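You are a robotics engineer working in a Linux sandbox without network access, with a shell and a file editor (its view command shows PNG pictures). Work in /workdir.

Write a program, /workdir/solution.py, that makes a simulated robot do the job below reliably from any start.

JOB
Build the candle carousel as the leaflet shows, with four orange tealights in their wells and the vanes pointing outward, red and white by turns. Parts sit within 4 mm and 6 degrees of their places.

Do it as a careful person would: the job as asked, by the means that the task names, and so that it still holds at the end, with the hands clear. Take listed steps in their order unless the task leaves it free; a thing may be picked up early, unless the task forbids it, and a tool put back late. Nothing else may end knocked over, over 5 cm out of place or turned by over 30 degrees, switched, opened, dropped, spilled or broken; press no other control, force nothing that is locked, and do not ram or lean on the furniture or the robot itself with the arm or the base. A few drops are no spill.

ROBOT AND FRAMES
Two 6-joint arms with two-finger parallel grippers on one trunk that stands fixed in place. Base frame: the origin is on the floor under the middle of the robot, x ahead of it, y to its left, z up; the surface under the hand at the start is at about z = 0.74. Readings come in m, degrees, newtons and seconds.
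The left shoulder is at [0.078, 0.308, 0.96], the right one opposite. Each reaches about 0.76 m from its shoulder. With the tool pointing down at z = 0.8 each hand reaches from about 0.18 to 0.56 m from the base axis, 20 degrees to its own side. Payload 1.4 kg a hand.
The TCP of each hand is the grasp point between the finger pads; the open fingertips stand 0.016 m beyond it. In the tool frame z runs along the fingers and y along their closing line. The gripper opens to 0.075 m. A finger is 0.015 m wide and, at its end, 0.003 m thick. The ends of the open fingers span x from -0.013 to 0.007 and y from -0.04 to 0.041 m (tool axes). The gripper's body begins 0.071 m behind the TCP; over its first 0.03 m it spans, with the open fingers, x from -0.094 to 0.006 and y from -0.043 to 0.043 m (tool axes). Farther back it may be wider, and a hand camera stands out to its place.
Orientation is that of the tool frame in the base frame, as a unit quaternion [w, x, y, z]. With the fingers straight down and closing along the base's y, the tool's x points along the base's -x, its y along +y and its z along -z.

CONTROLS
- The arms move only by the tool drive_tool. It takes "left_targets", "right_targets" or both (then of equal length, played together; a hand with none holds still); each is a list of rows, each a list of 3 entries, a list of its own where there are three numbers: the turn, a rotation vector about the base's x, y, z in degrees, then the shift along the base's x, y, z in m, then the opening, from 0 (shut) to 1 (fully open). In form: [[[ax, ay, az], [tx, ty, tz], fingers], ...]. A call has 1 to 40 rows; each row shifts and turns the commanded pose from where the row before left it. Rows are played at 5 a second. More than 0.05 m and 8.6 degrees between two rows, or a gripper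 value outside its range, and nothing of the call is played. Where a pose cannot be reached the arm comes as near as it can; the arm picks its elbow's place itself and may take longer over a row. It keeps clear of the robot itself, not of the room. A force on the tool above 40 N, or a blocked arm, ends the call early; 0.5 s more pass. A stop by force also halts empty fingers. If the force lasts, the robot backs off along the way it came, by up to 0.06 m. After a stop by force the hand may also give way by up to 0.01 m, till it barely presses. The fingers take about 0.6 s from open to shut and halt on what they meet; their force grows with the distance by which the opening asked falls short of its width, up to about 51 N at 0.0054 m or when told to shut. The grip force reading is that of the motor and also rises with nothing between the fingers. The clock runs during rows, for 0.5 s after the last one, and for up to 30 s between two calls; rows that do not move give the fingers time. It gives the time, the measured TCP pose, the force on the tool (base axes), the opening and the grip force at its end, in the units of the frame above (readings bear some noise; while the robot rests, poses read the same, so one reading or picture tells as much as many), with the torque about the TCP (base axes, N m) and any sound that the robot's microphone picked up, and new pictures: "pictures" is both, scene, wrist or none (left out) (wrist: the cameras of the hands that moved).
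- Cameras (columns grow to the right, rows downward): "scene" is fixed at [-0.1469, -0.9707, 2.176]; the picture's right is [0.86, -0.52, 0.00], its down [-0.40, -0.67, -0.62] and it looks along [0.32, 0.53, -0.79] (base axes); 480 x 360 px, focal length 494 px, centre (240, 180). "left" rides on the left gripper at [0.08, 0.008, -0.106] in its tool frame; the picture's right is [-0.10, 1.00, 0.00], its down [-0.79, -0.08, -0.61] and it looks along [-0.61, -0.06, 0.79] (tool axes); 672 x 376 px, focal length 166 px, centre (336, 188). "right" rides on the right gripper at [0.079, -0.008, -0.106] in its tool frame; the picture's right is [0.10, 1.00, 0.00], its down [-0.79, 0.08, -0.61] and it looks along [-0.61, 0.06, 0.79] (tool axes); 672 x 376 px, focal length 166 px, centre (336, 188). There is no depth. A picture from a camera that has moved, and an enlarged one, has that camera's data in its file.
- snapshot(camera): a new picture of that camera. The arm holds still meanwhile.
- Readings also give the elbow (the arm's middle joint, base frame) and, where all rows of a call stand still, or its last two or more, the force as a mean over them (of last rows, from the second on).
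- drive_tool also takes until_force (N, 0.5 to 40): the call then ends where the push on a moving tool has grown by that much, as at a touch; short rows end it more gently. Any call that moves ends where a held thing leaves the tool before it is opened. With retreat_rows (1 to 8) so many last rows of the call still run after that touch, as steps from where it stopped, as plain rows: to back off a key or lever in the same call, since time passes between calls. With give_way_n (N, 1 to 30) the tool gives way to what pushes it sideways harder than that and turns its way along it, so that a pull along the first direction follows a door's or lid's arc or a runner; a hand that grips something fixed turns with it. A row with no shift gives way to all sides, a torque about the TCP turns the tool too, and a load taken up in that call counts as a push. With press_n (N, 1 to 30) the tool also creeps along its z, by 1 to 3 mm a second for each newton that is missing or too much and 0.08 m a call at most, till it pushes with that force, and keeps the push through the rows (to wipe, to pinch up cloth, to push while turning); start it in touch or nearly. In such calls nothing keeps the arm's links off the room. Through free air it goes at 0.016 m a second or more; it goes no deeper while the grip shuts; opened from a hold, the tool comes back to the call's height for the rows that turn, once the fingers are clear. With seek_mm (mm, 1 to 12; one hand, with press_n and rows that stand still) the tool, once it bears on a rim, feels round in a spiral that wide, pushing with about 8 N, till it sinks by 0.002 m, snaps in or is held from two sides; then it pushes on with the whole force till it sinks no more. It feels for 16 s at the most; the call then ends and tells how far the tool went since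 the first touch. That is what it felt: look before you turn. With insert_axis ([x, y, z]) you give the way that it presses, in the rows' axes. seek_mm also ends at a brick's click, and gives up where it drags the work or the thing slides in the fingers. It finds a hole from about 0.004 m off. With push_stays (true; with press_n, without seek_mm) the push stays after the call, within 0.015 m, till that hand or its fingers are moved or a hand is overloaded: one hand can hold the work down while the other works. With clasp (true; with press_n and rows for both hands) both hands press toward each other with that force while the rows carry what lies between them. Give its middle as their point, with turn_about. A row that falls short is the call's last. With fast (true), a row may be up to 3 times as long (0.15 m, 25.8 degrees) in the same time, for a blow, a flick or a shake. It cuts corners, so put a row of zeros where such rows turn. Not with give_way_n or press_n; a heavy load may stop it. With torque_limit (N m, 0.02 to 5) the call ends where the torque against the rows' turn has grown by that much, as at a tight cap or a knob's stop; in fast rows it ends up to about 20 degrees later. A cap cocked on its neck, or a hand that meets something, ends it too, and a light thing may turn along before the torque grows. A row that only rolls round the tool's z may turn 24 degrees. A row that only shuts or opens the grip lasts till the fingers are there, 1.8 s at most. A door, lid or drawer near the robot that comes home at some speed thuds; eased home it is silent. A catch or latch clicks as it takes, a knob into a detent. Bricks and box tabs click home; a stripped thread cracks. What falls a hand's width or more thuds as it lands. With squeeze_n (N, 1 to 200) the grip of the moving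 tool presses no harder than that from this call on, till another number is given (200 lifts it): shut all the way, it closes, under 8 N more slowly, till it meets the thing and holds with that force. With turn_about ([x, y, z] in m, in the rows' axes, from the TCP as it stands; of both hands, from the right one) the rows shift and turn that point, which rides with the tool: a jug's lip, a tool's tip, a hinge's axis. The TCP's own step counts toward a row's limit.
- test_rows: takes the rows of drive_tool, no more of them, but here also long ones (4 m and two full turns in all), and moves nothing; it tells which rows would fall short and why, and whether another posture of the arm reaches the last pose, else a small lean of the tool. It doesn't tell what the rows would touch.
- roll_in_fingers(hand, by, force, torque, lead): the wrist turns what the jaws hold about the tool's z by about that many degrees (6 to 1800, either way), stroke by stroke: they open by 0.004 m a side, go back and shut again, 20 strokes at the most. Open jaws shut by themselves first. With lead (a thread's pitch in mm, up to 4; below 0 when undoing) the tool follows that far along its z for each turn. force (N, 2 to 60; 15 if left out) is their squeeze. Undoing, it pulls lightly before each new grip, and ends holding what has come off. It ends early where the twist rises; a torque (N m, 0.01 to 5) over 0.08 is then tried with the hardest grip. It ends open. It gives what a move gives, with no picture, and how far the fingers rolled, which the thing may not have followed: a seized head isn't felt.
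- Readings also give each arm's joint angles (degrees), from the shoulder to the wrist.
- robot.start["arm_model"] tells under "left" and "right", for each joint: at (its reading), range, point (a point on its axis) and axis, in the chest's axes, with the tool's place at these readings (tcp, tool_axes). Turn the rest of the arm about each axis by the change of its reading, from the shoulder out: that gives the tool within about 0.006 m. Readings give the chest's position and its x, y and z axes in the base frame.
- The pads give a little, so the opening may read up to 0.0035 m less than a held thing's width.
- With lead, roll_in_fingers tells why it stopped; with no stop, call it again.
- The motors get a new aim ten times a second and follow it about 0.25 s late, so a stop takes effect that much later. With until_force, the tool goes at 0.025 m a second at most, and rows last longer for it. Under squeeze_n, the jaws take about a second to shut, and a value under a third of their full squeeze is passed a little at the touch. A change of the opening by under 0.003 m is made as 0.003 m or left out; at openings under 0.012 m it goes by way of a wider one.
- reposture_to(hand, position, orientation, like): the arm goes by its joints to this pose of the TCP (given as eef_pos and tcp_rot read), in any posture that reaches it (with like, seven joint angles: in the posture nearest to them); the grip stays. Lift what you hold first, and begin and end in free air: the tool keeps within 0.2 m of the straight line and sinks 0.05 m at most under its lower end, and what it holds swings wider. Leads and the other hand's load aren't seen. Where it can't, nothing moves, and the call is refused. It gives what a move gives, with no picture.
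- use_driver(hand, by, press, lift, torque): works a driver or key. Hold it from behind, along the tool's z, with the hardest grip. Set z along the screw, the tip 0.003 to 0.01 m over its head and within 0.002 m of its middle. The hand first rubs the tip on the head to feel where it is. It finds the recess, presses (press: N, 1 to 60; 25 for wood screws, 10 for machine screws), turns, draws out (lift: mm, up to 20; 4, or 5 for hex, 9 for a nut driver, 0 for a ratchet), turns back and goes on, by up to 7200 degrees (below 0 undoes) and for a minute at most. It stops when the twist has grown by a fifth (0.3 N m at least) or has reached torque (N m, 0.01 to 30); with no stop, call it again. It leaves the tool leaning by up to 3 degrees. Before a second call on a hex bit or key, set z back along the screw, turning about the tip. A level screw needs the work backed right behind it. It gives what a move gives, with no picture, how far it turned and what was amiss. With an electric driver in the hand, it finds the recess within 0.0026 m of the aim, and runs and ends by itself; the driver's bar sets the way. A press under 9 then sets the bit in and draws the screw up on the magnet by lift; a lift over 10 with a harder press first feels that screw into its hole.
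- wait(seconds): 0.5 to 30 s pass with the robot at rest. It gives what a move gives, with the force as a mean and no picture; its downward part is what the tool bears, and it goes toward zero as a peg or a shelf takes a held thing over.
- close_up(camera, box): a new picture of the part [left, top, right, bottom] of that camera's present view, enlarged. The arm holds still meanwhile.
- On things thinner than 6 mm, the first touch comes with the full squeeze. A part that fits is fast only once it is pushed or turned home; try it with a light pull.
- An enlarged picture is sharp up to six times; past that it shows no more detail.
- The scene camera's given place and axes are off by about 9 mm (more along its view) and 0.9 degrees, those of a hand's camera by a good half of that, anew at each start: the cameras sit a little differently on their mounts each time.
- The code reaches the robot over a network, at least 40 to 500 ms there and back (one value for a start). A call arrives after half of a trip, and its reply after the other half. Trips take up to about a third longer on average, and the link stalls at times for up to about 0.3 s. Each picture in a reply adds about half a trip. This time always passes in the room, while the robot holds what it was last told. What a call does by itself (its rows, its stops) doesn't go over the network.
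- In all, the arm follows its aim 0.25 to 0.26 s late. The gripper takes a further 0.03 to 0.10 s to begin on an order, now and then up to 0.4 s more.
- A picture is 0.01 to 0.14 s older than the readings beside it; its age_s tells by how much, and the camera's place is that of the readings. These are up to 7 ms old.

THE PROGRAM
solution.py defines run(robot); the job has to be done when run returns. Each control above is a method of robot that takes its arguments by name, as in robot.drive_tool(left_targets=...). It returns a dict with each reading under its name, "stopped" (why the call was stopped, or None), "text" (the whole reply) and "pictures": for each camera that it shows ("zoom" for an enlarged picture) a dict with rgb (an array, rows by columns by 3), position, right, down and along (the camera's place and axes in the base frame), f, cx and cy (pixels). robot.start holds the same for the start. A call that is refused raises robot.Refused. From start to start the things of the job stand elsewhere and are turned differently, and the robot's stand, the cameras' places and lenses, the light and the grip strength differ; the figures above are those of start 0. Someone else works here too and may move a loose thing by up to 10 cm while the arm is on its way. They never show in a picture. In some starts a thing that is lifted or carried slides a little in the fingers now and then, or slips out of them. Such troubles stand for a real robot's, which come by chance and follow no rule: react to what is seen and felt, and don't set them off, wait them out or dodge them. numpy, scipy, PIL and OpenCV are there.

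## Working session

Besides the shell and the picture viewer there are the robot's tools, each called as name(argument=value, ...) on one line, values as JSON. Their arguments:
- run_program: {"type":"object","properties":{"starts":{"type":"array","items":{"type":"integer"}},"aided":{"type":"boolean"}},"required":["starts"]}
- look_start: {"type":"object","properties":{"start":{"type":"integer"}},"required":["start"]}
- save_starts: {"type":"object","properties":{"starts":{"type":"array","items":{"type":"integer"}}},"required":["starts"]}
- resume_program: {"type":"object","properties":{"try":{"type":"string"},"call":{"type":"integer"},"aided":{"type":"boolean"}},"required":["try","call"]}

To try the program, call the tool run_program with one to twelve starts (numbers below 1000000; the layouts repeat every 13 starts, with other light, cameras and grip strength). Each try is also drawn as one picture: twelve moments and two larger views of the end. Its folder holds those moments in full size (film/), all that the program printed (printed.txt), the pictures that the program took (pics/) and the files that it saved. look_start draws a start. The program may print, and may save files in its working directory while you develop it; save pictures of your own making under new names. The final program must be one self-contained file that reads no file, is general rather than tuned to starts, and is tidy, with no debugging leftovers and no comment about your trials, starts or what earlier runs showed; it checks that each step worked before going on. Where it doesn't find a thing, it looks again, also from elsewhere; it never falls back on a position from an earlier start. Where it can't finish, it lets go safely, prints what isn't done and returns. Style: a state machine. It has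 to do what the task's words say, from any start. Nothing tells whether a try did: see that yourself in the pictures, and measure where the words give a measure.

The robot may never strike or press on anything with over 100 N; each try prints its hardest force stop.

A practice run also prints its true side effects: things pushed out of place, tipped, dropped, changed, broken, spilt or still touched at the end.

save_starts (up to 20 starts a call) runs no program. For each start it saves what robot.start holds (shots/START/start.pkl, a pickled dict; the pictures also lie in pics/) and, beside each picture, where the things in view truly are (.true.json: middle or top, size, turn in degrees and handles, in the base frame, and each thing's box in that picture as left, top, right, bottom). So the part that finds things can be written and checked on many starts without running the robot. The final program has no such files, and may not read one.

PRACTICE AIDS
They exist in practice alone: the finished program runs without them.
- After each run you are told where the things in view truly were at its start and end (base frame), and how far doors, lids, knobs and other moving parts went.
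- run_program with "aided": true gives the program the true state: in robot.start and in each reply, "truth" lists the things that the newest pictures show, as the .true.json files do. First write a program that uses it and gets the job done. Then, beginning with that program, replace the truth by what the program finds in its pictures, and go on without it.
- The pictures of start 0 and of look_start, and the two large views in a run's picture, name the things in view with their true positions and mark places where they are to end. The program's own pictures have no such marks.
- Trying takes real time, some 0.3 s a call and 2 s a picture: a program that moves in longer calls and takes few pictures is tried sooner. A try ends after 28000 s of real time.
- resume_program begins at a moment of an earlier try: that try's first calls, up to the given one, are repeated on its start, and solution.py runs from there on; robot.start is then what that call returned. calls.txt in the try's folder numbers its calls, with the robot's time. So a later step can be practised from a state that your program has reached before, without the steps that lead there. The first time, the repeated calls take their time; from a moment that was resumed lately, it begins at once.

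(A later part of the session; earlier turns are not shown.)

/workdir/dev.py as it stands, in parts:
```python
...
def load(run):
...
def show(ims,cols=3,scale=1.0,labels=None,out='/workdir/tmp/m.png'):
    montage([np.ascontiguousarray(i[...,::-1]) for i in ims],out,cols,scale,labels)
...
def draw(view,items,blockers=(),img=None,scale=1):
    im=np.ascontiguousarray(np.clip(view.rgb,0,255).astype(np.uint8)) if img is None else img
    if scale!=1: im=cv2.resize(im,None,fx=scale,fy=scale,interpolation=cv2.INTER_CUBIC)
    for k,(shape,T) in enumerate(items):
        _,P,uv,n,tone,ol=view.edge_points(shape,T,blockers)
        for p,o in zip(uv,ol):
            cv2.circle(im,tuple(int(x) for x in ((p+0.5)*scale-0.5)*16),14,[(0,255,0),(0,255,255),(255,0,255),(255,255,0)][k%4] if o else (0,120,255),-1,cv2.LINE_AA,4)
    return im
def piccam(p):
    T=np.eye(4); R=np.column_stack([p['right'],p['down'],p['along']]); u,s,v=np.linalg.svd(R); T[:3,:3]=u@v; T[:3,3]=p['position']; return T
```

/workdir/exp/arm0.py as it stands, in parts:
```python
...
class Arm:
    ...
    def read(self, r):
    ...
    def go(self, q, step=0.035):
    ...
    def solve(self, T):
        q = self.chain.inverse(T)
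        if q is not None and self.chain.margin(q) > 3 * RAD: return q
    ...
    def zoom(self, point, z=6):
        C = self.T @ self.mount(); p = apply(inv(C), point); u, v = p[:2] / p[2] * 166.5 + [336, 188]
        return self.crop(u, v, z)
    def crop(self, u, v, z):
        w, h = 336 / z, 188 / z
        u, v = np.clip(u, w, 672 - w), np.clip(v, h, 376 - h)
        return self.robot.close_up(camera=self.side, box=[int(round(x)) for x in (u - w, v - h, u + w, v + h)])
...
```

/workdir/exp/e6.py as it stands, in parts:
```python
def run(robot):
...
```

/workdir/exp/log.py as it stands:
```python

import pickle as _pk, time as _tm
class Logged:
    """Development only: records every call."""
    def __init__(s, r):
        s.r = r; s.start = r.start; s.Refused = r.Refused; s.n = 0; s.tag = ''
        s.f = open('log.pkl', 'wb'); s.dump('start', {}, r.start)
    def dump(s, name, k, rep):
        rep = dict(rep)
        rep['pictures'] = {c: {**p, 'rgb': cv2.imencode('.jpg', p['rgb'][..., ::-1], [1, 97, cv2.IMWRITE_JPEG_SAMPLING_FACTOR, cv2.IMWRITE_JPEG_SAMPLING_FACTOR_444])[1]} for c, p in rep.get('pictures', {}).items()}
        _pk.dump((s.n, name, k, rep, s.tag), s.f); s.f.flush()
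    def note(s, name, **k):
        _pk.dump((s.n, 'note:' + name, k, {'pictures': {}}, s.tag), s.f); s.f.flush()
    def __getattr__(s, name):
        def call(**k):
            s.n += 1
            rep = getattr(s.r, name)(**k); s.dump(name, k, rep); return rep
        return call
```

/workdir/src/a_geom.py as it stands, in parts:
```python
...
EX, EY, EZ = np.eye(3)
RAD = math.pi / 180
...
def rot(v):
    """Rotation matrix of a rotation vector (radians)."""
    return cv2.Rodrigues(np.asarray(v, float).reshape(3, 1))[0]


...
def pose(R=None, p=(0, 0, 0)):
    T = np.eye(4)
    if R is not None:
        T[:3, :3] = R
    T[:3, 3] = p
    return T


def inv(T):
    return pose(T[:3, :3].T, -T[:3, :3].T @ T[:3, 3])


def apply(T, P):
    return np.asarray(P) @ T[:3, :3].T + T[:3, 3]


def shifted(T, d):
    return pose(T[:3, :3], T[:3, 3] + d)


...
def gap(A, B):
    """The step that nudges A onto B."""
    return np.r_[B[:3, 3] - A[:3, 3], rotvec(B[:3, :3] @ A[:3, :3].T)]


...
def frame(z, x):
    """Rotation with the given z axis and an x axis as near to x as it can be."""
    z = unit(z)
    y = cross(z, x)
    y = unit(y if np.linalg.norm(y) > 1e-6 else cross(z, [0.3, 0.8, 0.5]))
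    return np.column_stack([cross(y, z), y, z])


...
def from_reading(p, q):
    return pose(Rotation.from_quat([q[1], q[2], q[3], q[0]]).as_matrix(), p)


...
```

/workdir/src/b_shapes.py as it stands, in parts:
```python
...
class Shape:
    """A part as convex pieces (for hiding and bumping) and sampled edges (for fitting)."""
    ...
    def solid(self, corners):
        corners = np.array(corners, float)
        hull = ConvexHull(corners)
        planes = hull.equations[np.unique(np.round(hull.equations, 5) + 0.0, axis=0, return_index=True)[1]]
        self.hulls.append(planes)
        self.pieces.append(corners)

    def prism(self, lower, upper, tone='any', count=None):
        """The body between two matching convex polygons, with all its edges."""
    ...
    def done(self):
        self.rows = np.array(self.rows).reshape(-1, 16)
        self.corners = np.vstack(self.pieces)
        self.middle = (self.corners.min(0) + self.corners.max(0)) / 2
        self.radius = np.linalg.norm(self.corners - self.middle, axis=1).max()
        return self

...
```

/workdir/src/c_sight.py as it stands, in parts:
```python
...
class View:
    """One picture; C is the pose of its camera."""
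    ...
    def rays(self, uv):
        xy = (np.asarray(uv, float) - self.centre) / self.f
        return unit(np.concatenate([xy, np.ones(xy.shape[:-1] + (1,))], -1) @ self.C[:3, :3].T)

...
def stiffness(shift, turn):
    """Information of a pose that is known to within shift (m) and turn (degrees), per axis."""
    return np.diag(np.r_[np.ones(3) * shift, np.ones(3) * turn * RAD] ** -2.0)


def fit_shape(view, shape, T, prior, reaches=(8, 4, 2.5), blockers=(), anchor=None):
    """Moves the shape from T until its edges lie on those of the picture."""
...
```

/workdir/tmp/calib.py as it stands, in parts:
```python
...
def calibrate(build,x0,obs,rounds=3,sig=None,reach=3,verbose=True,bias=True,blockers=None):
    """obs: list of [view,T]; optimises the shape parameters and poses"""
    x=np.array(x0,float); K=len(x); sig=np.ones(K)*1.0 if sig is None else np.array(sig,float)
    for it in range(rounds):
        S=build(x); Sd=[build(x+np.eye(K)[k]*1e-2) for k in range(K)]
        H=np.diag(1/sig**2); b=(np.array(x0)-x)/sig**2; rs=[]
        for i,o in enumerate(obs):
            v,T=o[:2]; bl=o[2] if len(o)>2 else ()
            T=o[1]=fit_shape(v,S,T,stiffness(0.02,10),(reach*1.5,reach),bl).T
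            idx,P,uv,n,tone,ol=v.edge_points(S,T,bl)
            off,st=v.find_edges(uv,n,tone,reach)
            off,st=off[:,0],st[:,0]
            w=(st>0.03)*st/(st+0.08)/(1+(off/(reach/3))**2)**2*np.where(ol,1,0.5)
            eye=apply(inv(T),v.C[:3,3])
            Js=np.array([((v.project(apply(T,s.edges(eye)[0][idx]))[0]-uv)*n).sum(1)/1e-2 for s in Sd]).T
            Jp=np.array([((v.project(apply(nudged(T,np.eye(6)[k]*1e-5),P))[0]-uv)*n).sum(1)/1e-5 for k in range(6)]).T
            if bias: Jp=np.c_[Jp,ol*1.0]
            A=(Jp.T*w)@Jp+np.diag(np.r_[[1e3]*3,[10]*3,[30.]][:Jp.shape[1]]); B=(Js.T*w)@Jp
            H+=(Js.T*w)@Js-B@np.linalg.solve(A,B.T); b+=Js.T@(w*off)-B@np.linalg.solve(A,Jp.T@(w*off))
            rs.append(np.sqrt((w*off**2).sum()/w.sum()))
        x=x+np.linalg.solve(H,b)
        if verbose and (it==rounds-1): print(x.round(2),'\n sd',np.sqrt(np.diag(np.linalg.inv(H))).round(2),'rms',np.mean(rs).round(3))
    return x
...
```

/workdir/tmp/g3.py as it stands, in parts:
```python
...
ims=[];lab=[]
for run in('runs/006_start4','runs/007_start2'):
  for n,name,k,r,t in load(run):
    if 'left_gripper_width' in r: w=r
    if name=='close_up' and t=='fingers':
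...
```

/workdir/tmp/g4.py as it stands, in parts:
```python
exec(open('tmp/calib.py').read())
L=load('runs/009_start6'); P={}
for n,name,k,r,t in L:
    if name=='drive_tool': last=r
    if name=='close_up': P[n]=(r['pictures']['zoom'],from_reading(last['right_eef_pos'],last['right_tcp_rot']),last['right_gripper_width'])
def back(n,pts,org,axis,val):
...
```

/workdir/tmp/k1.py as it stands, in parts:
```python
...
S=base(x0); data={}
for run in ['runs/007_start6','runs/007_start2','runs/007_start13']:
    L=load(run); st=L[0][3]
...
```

```bash
cd /workdir && cat > tmp/g5.py <<'E'
src=open('tmp/calib.py').read()
src=src.replace("S=build(x); Sd=[build(x+np.eye(K)[k]*1e-2) for k in range(K)]","cache={}").replace("v,T=o[:2]; bl=o[2] if len(o)>2 else ()","v,T=o[:2]; bl=(); w=o[2]\n            if w not in cache: cache[w]=build(x,w),[build(x+np.eye(K)[k]*1e-2,w) for k in range(K)]\n            S,Sd=cache[w]").replace("stiffness(0.02,10),(reach*1.5,reach),bl)","o[3],(reach*1.5,reach),bl,o[4])")
exec(src)
def fingers(x,w):
    x=np.array(x)*1e-3; s=Shape()
    st=[(0.016,x[0],x[1],0),(x[2],x[3],x[4],0),(x[5],x[6],x[7],x[14]*0.5),(x[8],x[9],x[10],x[14]*0.8),(x[11],x[12],x[13],x[14])]
    for k in(1,-1):
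        rings=[[(0.006,k*(w/2+yi),z),(xb,k*(w/2+yi),z),(xb,k*(w/2+yo),z),(0.006,k*(w/2+yo),z)] for z,xb,yo,yi in st]
        for a,b in zip(rings,rings[1:]): s.prism(a,b,'dark',10)
    return s.done()
x=[-6,2,-2,-26,6.5,-17,-45,13,-28,-65,18,-35,-92,21,1.5]
obs=[]
L=load('runs/009_start6')
tips={83:None,85:((1560-1276,63),(.006,.007,.016)),90:((828-638,455-357),(-.006,.038,.016)),92:((1562-1276,430-357),(-.006,.007,.016)),97:((816-638,825-714),(.006,-.038,.016)),99:((1546-1276,795-714),(.006,-.007,.016))}
for n,name,k,r,t in L:
    if name=='drive_tool': last=r
    if name=='close_up' and tips.get(n):
        p=r['pictures']['zoom']; v=View(p,piccam(p)); T=from_reading(last['right_eef_pos'],last['right_tcp_rot']); w=round(last['right_gripper_width'],4)
        uv,X=tips[n]; Y=apply(T,X); T=shifted(T,v.C[:3,3]+v.rays(np.array(uv)/0.95)*np.linalg.norm(Y-v.C[:3,3])-Y)
        T=fit_shape(v,fingers(x,w),T,stiffness(0.005,3),(20,12,8)).T
        obs.append([v,T,w,stiffness(0.01,3),T])
own=[]
for run in('runs/006_start4','runs/007_start2','runs/007_start6','runs/007_start13'):
  for n,name,k,r,t in load(run):
    if 'left_gripper_width' in r: last=r
    if name=='close_up' and t=='fingers':
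        p=r['pictures']['zoom']; c=k['camera']; w=round(last[c+'_gripper_width'],4)
        if (p['f']<400)!=(w>0.05) and not(p['f']<400 and w>0.03): continue
        v=View(p,piccam(p)); T=from_reading(last[c+'_eef_pos'],last[c+'_tcp_rot'])
        f=fit_shape(v,fingers(x,w),T,stiffness(0.004,0.7),(30,20,12,8,5) if p['f']>400 else(16,10,6,4))
        own.append([v,f.T,w,stiffness(0.008,0.7),T,run[-2:]+c,p['f']])
for o in own: o.append(fit_shape(o[0],fingers(x,o[2]),o[1],o[3],(4,3),anchor=o[4]).support)
print([round(o[-1],2) for o in own])
for reach in(8,5,3): x=calibrate(fingers,x,obs+[o for o in own if o[-1]>0.2],2,reach=reach,sig=[2]*15,verbose=reach==3)
for o in own:
    f=fit_shape(o[0],fingers(x,o[2]),o[1],o[3],(6,4,3),anchor=o[4]); o[1]=f.T
    g=gap(np.eye(4),inv(o[4])@f.T); print(o[5],o[2],round(o[6]),round(f.support,2),(g[:3]*1e3).round(1),(g[3:]/RAD).round(1))
ims=[draw(o[0],[(fingers(x,o[2]),o[1])]) for o in obs[:3]+own[:12:2]]
show(ims,3,0.9)
E
./py tmp/g5.py
```

```text
[np.float64(0.21), np.float64(0.24), np.float64(0.11), np.float64(0.22), np.float64(0.2), np.float64(0.19), np.float64(0.26), np.float64(0.23), np.float64(0.15), np.float64(0.12), np.float64(0.17), np.float64(0.17), np.float64(0.14), np.float64(0.3), np.float64(0.2), np.float64(0.2), np.float64(0.16), np.float64(0.27), np.float64(0.31), np.float64(0.3), np.float64(0.22), np.float64(0.3), np.float64(0.23), np.float64(0.2), np.float64(0.14), np.float64(0.16), np.float64(0.18), np.float64(0.19), np.float64(0.08), np.float64(0.15), np.float64(0.18), np.float64(0.26), np.float64(0.26), np.float64(0.33)]
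[ -4.21   2.79  -1.93 -23.22   6.03 -17.19 -41.22  12.69 -28.39 -59.51  17.49 -36.02 -91.09  20.86   1.85] 
 sd [0.26 0.04 0.1  0.27 0.05 0.11 0.42 0.08 0.13 0.52 0.09 0.13 0.4  0.1  0.05] rms 0.478
t4left 0.0749 366 0.23 [-5.1  2.   2.1] [-0.2 -0.3 -0.1]
t4left 0.0378 366 0.25 [-3.1  2.6  5. ] [-0.3  0.1 -0.2]
t4left 0.0378 999 0.14 [-2.   0.6  3.3] [-0.2 -0.   0.2]
t4left 0.0148 999 0.17 [-0.6  2.1 -4.1] [-0.6 -0.   0.7]
t4left 0.0 999 0.22 [ 0.2  1.  -2.2] [-0.   0.1  0.1]
t4right 0.0749 366 0.22 [-1.6  2.2  0.9] [-0.1  0.1 -0. ]
t4right 0.0378 366 0.31 [-0.6  3.3  0.4] [-0.1  0.5  0.3]
t4right 0.0378 999 0.32 [ 0.3  3.2 -0.8] [-0.3  0.   0.2]
t4right 0.0148 999 0.32 [-2.   3.3 -1.9] [ 0.  -0.1  0.1]
t4right 0.0 999 0.12 [-0.1  0.1 -0.6] [-0.4  0.3  0.1]
t2left 0.075 366 0.24 [ 3.2  0.  -4.3] [-0.3 -0.1  0.2]
t2left 0.0379 366 0.19 [-0.1  0.6  0.9] [-0.2  0.1 -0.1]
t2left 0.0379 824 0.17 [0.1 0.5 0.8] [-0.2  0.3 -0. ]
t2left 0.008 824 0.27 [ 3.6  0.2 -5.1] [-0.4  0.   0.1]
t2right 0.075 366 0.22 [-1.   0.1 -0.2] [-0.1 -0.3 -0.3]
t2right 0.0379 366 0.26 [-0.7  0.7 -2.8] [-0.  -0.2  0.2]
t2right 0.0379 824 0.2 [-1.5  1.  -1.2] [-0.4 -0.2 -0. ]
t2right 0.008 824 0.32 [-4.8  2.4 -0.5] [ 0.   0.5 -0.2]
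t6left 0.0751 366 0.33 [-2.   0.4  3. ] [0.2 0.2 0.1]
t6left 0.0381 366 0.31 [-0.2  2.5 -2.8] [0.2 0.5 0. ]
t6left 0.0381 824 0.25 [ 1.2  2.1 -2.5] [-0.1 -0.   0.1]
t6left 0.0081 824 0.37 [ 0.9  2.  -1.5] [ 0.3 -0.1 -0.2]
t6right 0.0751 366 0.3 [-2.   3.6 -1.1] [-0.1 -0.1  0.1]
t6right 0.0381 366 0.2 [ 0.1 -0.3 -1.9] [0.1 0.1 0. ]
t6right 0.0381 824 0.15 [-0.2  0.1 -1.1] [-0.1  0.2 -0. ]
t6right 0.0081 824 0.2 [ 1.4 -1.2 -0.3] [-0.1  0.2  0. ]
13left 0.0752 366 0.2 [-5.1  2.8  1.2] [-0.2  0.1  0.1]
13left 0.038 366 0.2 [-6.1  3.7  2. ] [-0.5  0.2  0.1]
13left 0.038 824 0.1 [-0.  -0.4 -1. ] [-0.1  0.4 -0.1]
13left 0.008 824 0.17 [-2.5  5.2  0.5] [-0.1  0.  -0.1]
13right 0.0752 366 0.19 [-2.7 -1.4  1.6] [0.1 0.2 0. ]
13right 0.038 366 0.28 [2.9 2.5 2.1] [-0.   0.1  0.2]
13right 0.038 824 0.25 [ 4.5  2.7 -2.6] [-0.3 -0.1 -0.2]
13right 0.008 824 0.33 [ 2.1  4.  -2.7] [-0.5  0.1  0.1]
```

View /workdir/tmp/m.png

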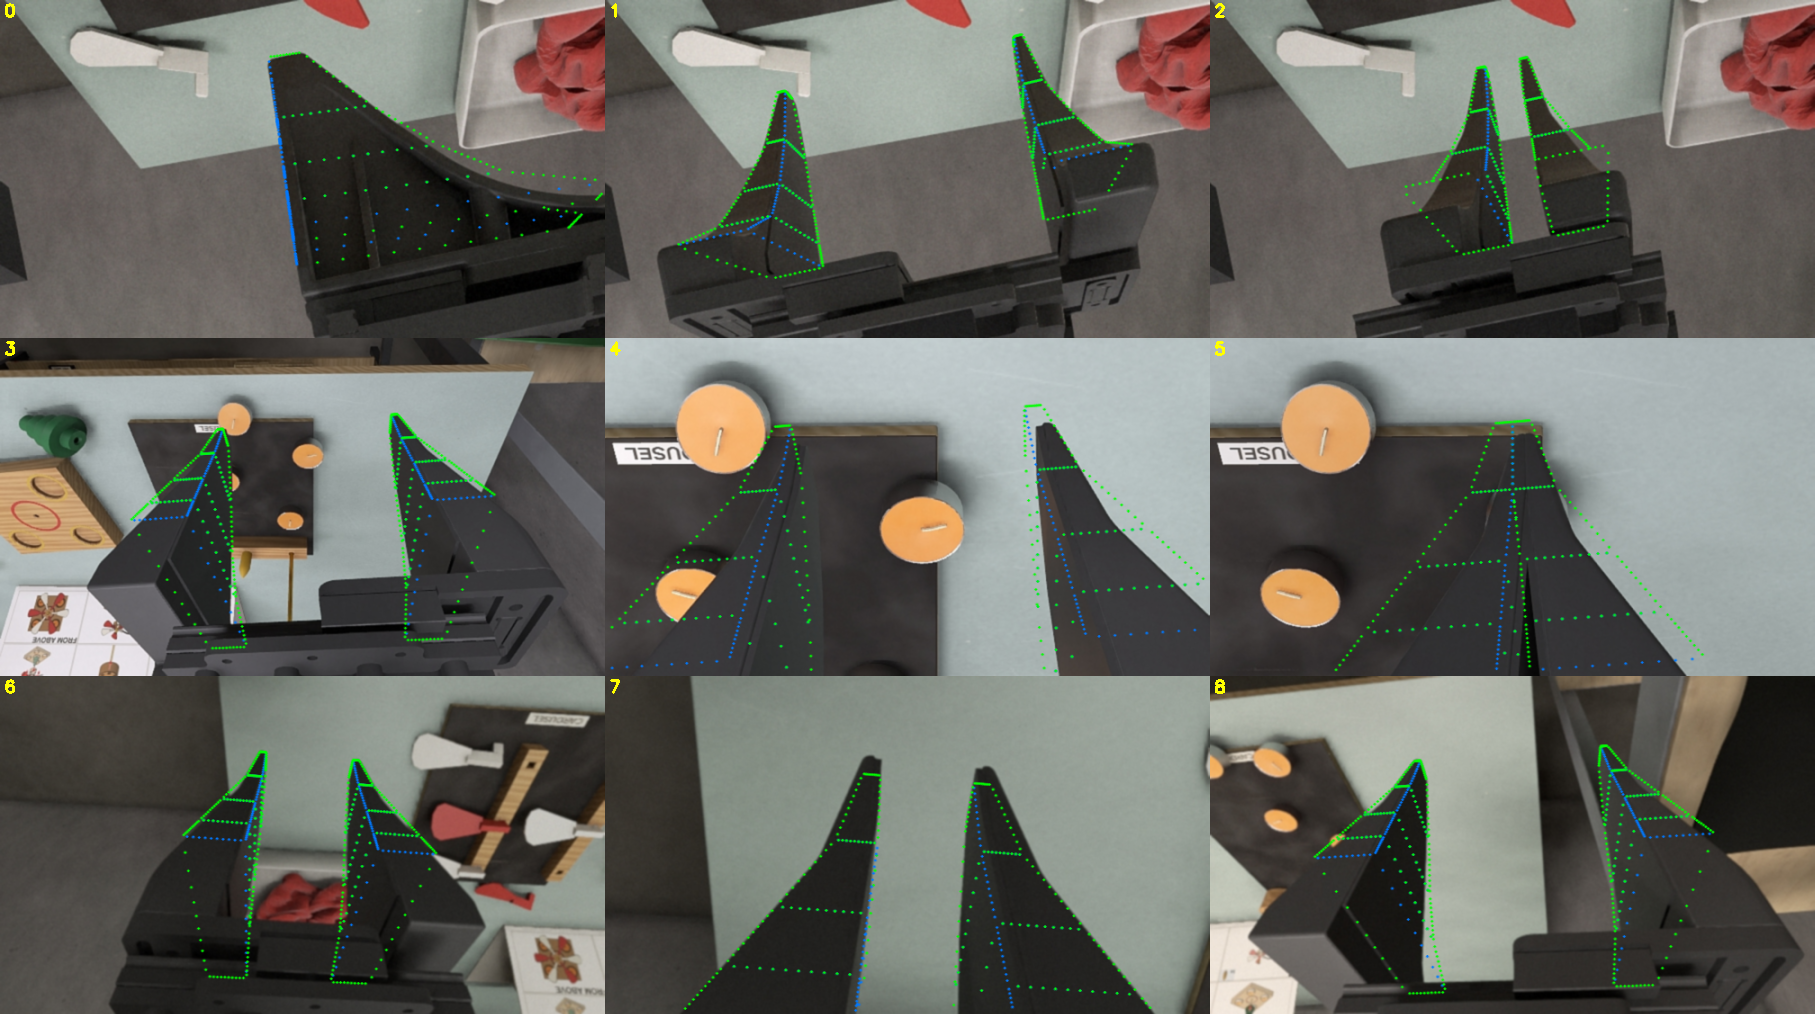

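```bash
cd /workdir && python - <<'E'
s=open('tmp/g5.py').read()
a=s.index('def fingers'); b=s.index('obs=[]')
s=s[:a]+'''def fingers(x,w):
    x=np.array(x)*1e-3; s=Shape()
    zk,y0,yk,yb,yi,zi=x[:6]
    zs=[0.016,zi,zk,-0.026,-0.036,-0.05]; xs=list(x[6:11])+[-0.09]
    for k in(1,-1):
        rings=[]
        for z,xb in zip(zs,xs):
            yo=np.interp(z,[-0.05,zk,0.016],[yb,yk,y0]); yn=np.interp(z,[-0.05,zi,0.016],[yi,0,0])
            rings.append(np.array([(0.006,k*(w/2+yn),z),(xb,k*(w/2+yn),z),(xb,k*(w/2+yo),z),(0.006,k*(w/2+yo),z)]))
        for i,(a,b) in enumerate(zip(rings,rings[1:])):
            n=len(s.rows); s.prism(a,b,'dark',10)
            rows=s.rows[n:]; s.rows=s.rows[:n]+[r for j,r in enumerate(rows) if (j//10%3==0 and (i<4 or j//30 in(0,3))) or (i==0 and j//10%3==1)]
        s.solid([(a,k*(w/2+b),c) for a in(0.006,-0.094) for b in(0,0.028) for c in(-0.05,-0.07)])
    return s.done()
x=[-14,2.5,7.5,23,2,0,-5,-22,-37,-52,-72]
'''+s[b:].replace("[2]*15","[2]*11").replace("print([round(o[-1],2) for o in own])","").replace(">0.2]",">0.3]")
open('tmp/g5.py','w').write(s)
E
./py tmp/g5.py
```

```text
[-10.94   2.65   7.41  23.68   3.06   1.69  -5.01 -17.61 -29.13 -42.61 -52.97] 
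 sd [0.12 0.02 0.04 0.08 0.03 0.28 0.17 0.25 0.18 0.18 0.33] rms 0.257
t4left 0.0749 366 0.93 [-6.3  2.5  4.1] [-0.2 -0.2 -0.1]
t4left 0.0378 366 0.62 [-4.3  2.3  0.7] [ 0.   0.1 -0.3]
t4left 0.0378 999 0.51 [-3.8  2.2  0.5] [-0.2 -0.2 -0.3]
t4left 0.0148 999 0.45 [-1.2  2.3 -2.6] [-0.3 -0.1 -0.9]
t4left 0.0 999 0.5 [ 4.8  1.4 -9.8] [-0.2  0.2  0.1]
t4right 0.0749 366 0.83 [ 0.3  3.2 -0.8] [-0.5 -0.7  0.2]
t4right 0.0378 366 0.92 [ 0.9  3.1 -1.9] [-0.5 -0.7  0.3]
t4right 0.0378 999 0.94 [ 0.6  3.1 -0.7] [-0.4 -0.6  0.3]
t4right 0.0148 999 0.94 [ 1.6  3.  -2.4] [-0.4 -0.7  0.1]
t4right 0.0 999 0.6 [-9.6  4.6 11.8] [-0.4 -0.7  0.3]
t2left 0.075 366 0.77 [ 3.3  0.1 -5. ] [-0.6  0.1  0.6]
t2left 0.0379 366 0.65 [ 4.1 -0.1 -6. ] [-0.5  0.1  0.7]
t2left 0.0379 824 0.66 [ 4.  -0.2 -5.1] [-0.6  0.2  0.5]
t2left 0.008 824 0.83 [ 4.6  0.2 -6.6] [-0.6  0.1  0.7]
t2right 0.075 366 0.85 [ 2.3  1.6 -6. ] [-0.2 -0.5  0. ]
t2right 0.0379 366 0.75 [ 2.8  1.6 -7.1] [-0.2 -0.5  0. ]
t2right 0.0379 824 0.73 [ 2.5  1.7 -6.6] [-0.2 -0.5  0.1]
t2right 0.008 824 0.74 [ 2.8  1.5 -7. ] [-0.2 -0.5  0. ]
t6left 0.0751 366 0.85 [ 0.8  1.8 -1.4] [-0.  -0.4 -0. ]
t6left 0.0381 366 0.68 [ 1.   1.9 -2. ] [-0.1 -0.4 -0.1]
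t6left 0.0381 824 0.67 [ 0.9  1.9 -1.2] [-0.1 -0.3 -0.2]
t6left 0.0081 824 0.88 [ 1.7  1.9 -2.4] [-0.1 -0.2 -0.3]
t6right 0.0751 366 0.86 [-2.3  3.8 -0.3] [-0.1 -0.3 -0.1]
t6right 0.0381 366 0.66 [-2.   3.9 -0.3] [-0.  -0.4 -0.1]
t6right 0.0381 824 0.64 [-2.   3.9  0.1] [ 0.  -0.2 -0.1]
t6right 0.0081 824 0.62 [-2.   4.   0.1] [-0.  -0.2  0. ]
13left 0.0752 366 0.93 [-3.7  5.3 -0.9] [-0.5 -0.6  0.3]
13left 0.038 366 0.66 [-3.3  5.4 -1.9] [-0.5 -0.6  0.4]
13left 0.038 824 0.12 [-0.6  1.8  1.7] [-0.1  0.2 -0. ]
13left 0.008 824 0.81 [-2.1  5.2 -3.1] [-0.6 -0.6  0.2]
13right 0.0752 366 0.4 [1.  0.  3.3] [ 0.1  0.3 -0.2]
13right 0.038 366 0.87 [  9.6   3.4 -12. ] [-0.  -0.2  0.1]
13right 0.038 824 0.39 [ 3.8  2.7 -1.7] [-0.   0.4 -0.2]
13right 0.008 824 0.94 [ 10.7   3.2 -13.7] [ 0.1 -0.1  0. ]
```

View /workdir/tmp/m.png

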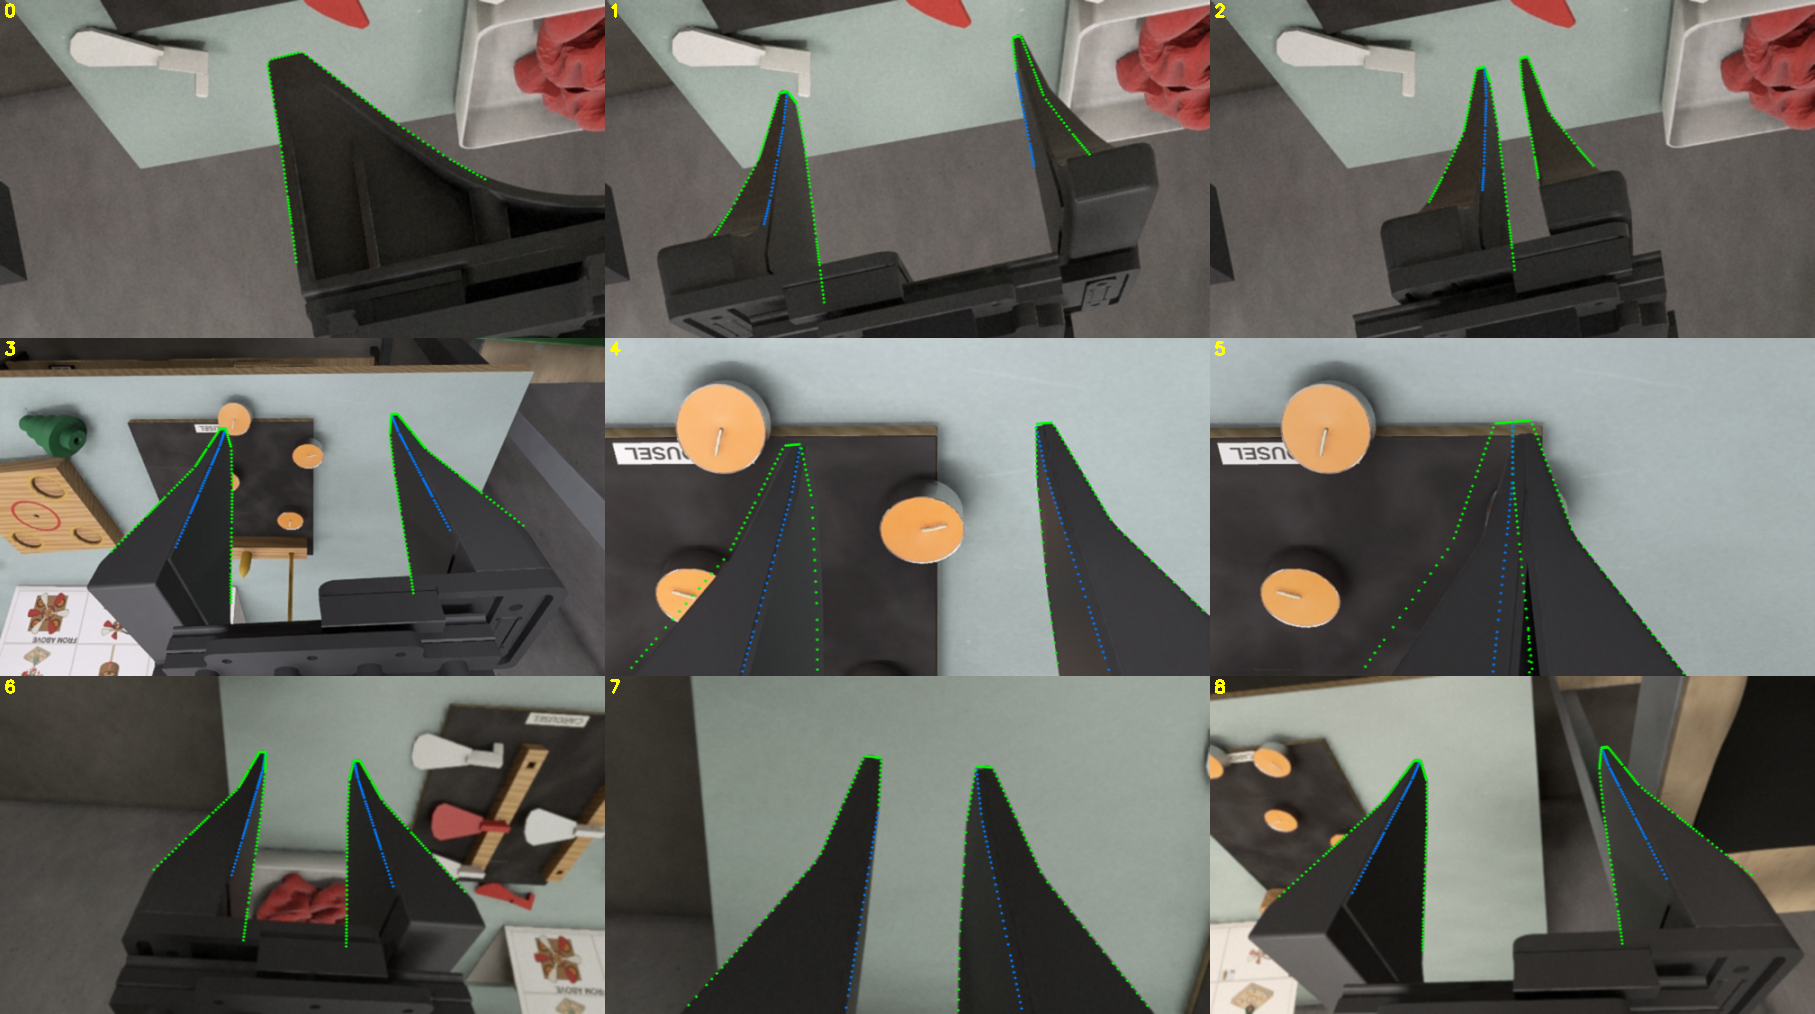

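```bash
cd /workdir && cat > exp/e7.py <<'E'

def run(robot):
    robot = Logged(robot)
    L, R = Arm(robot, 'left'), Arm(robot, 'right')
    for k, (p, yaw, pitch) in enumerate((((0.33, 0.25, 1.06), 0, 15), ((0.40, 0.30, 1.02), -55, 8))):
        for a, s in ((L, 1), (R, -1)):
            T = pose(rot(EZ * yaw * s * RAD) @ rot(-EY * pitch * RAD) @ frame(-EZ, -EX), np.array(p) * [1, s, 1])
            q = a.solve(T); a.go(q); a.go(q)
        for a, s in ((L, 1), (R, -1)):
            robot.tag = f'wide{k}'; robot.snapshot(camera=a.side)
            robot.tag = f'mid{k}'; a.crop(336, 95, 2.2)
            if k == 0:
                robot.tag = 'tile'
                for x in (0.36, 0.55): a.zoom([x, 0.28 * s, 0.75], 3.6)
E
cat src/a_geom.py exp/log.py exp/arm0.py exp/e7.py > solution.py
```

```text
(no output)
```

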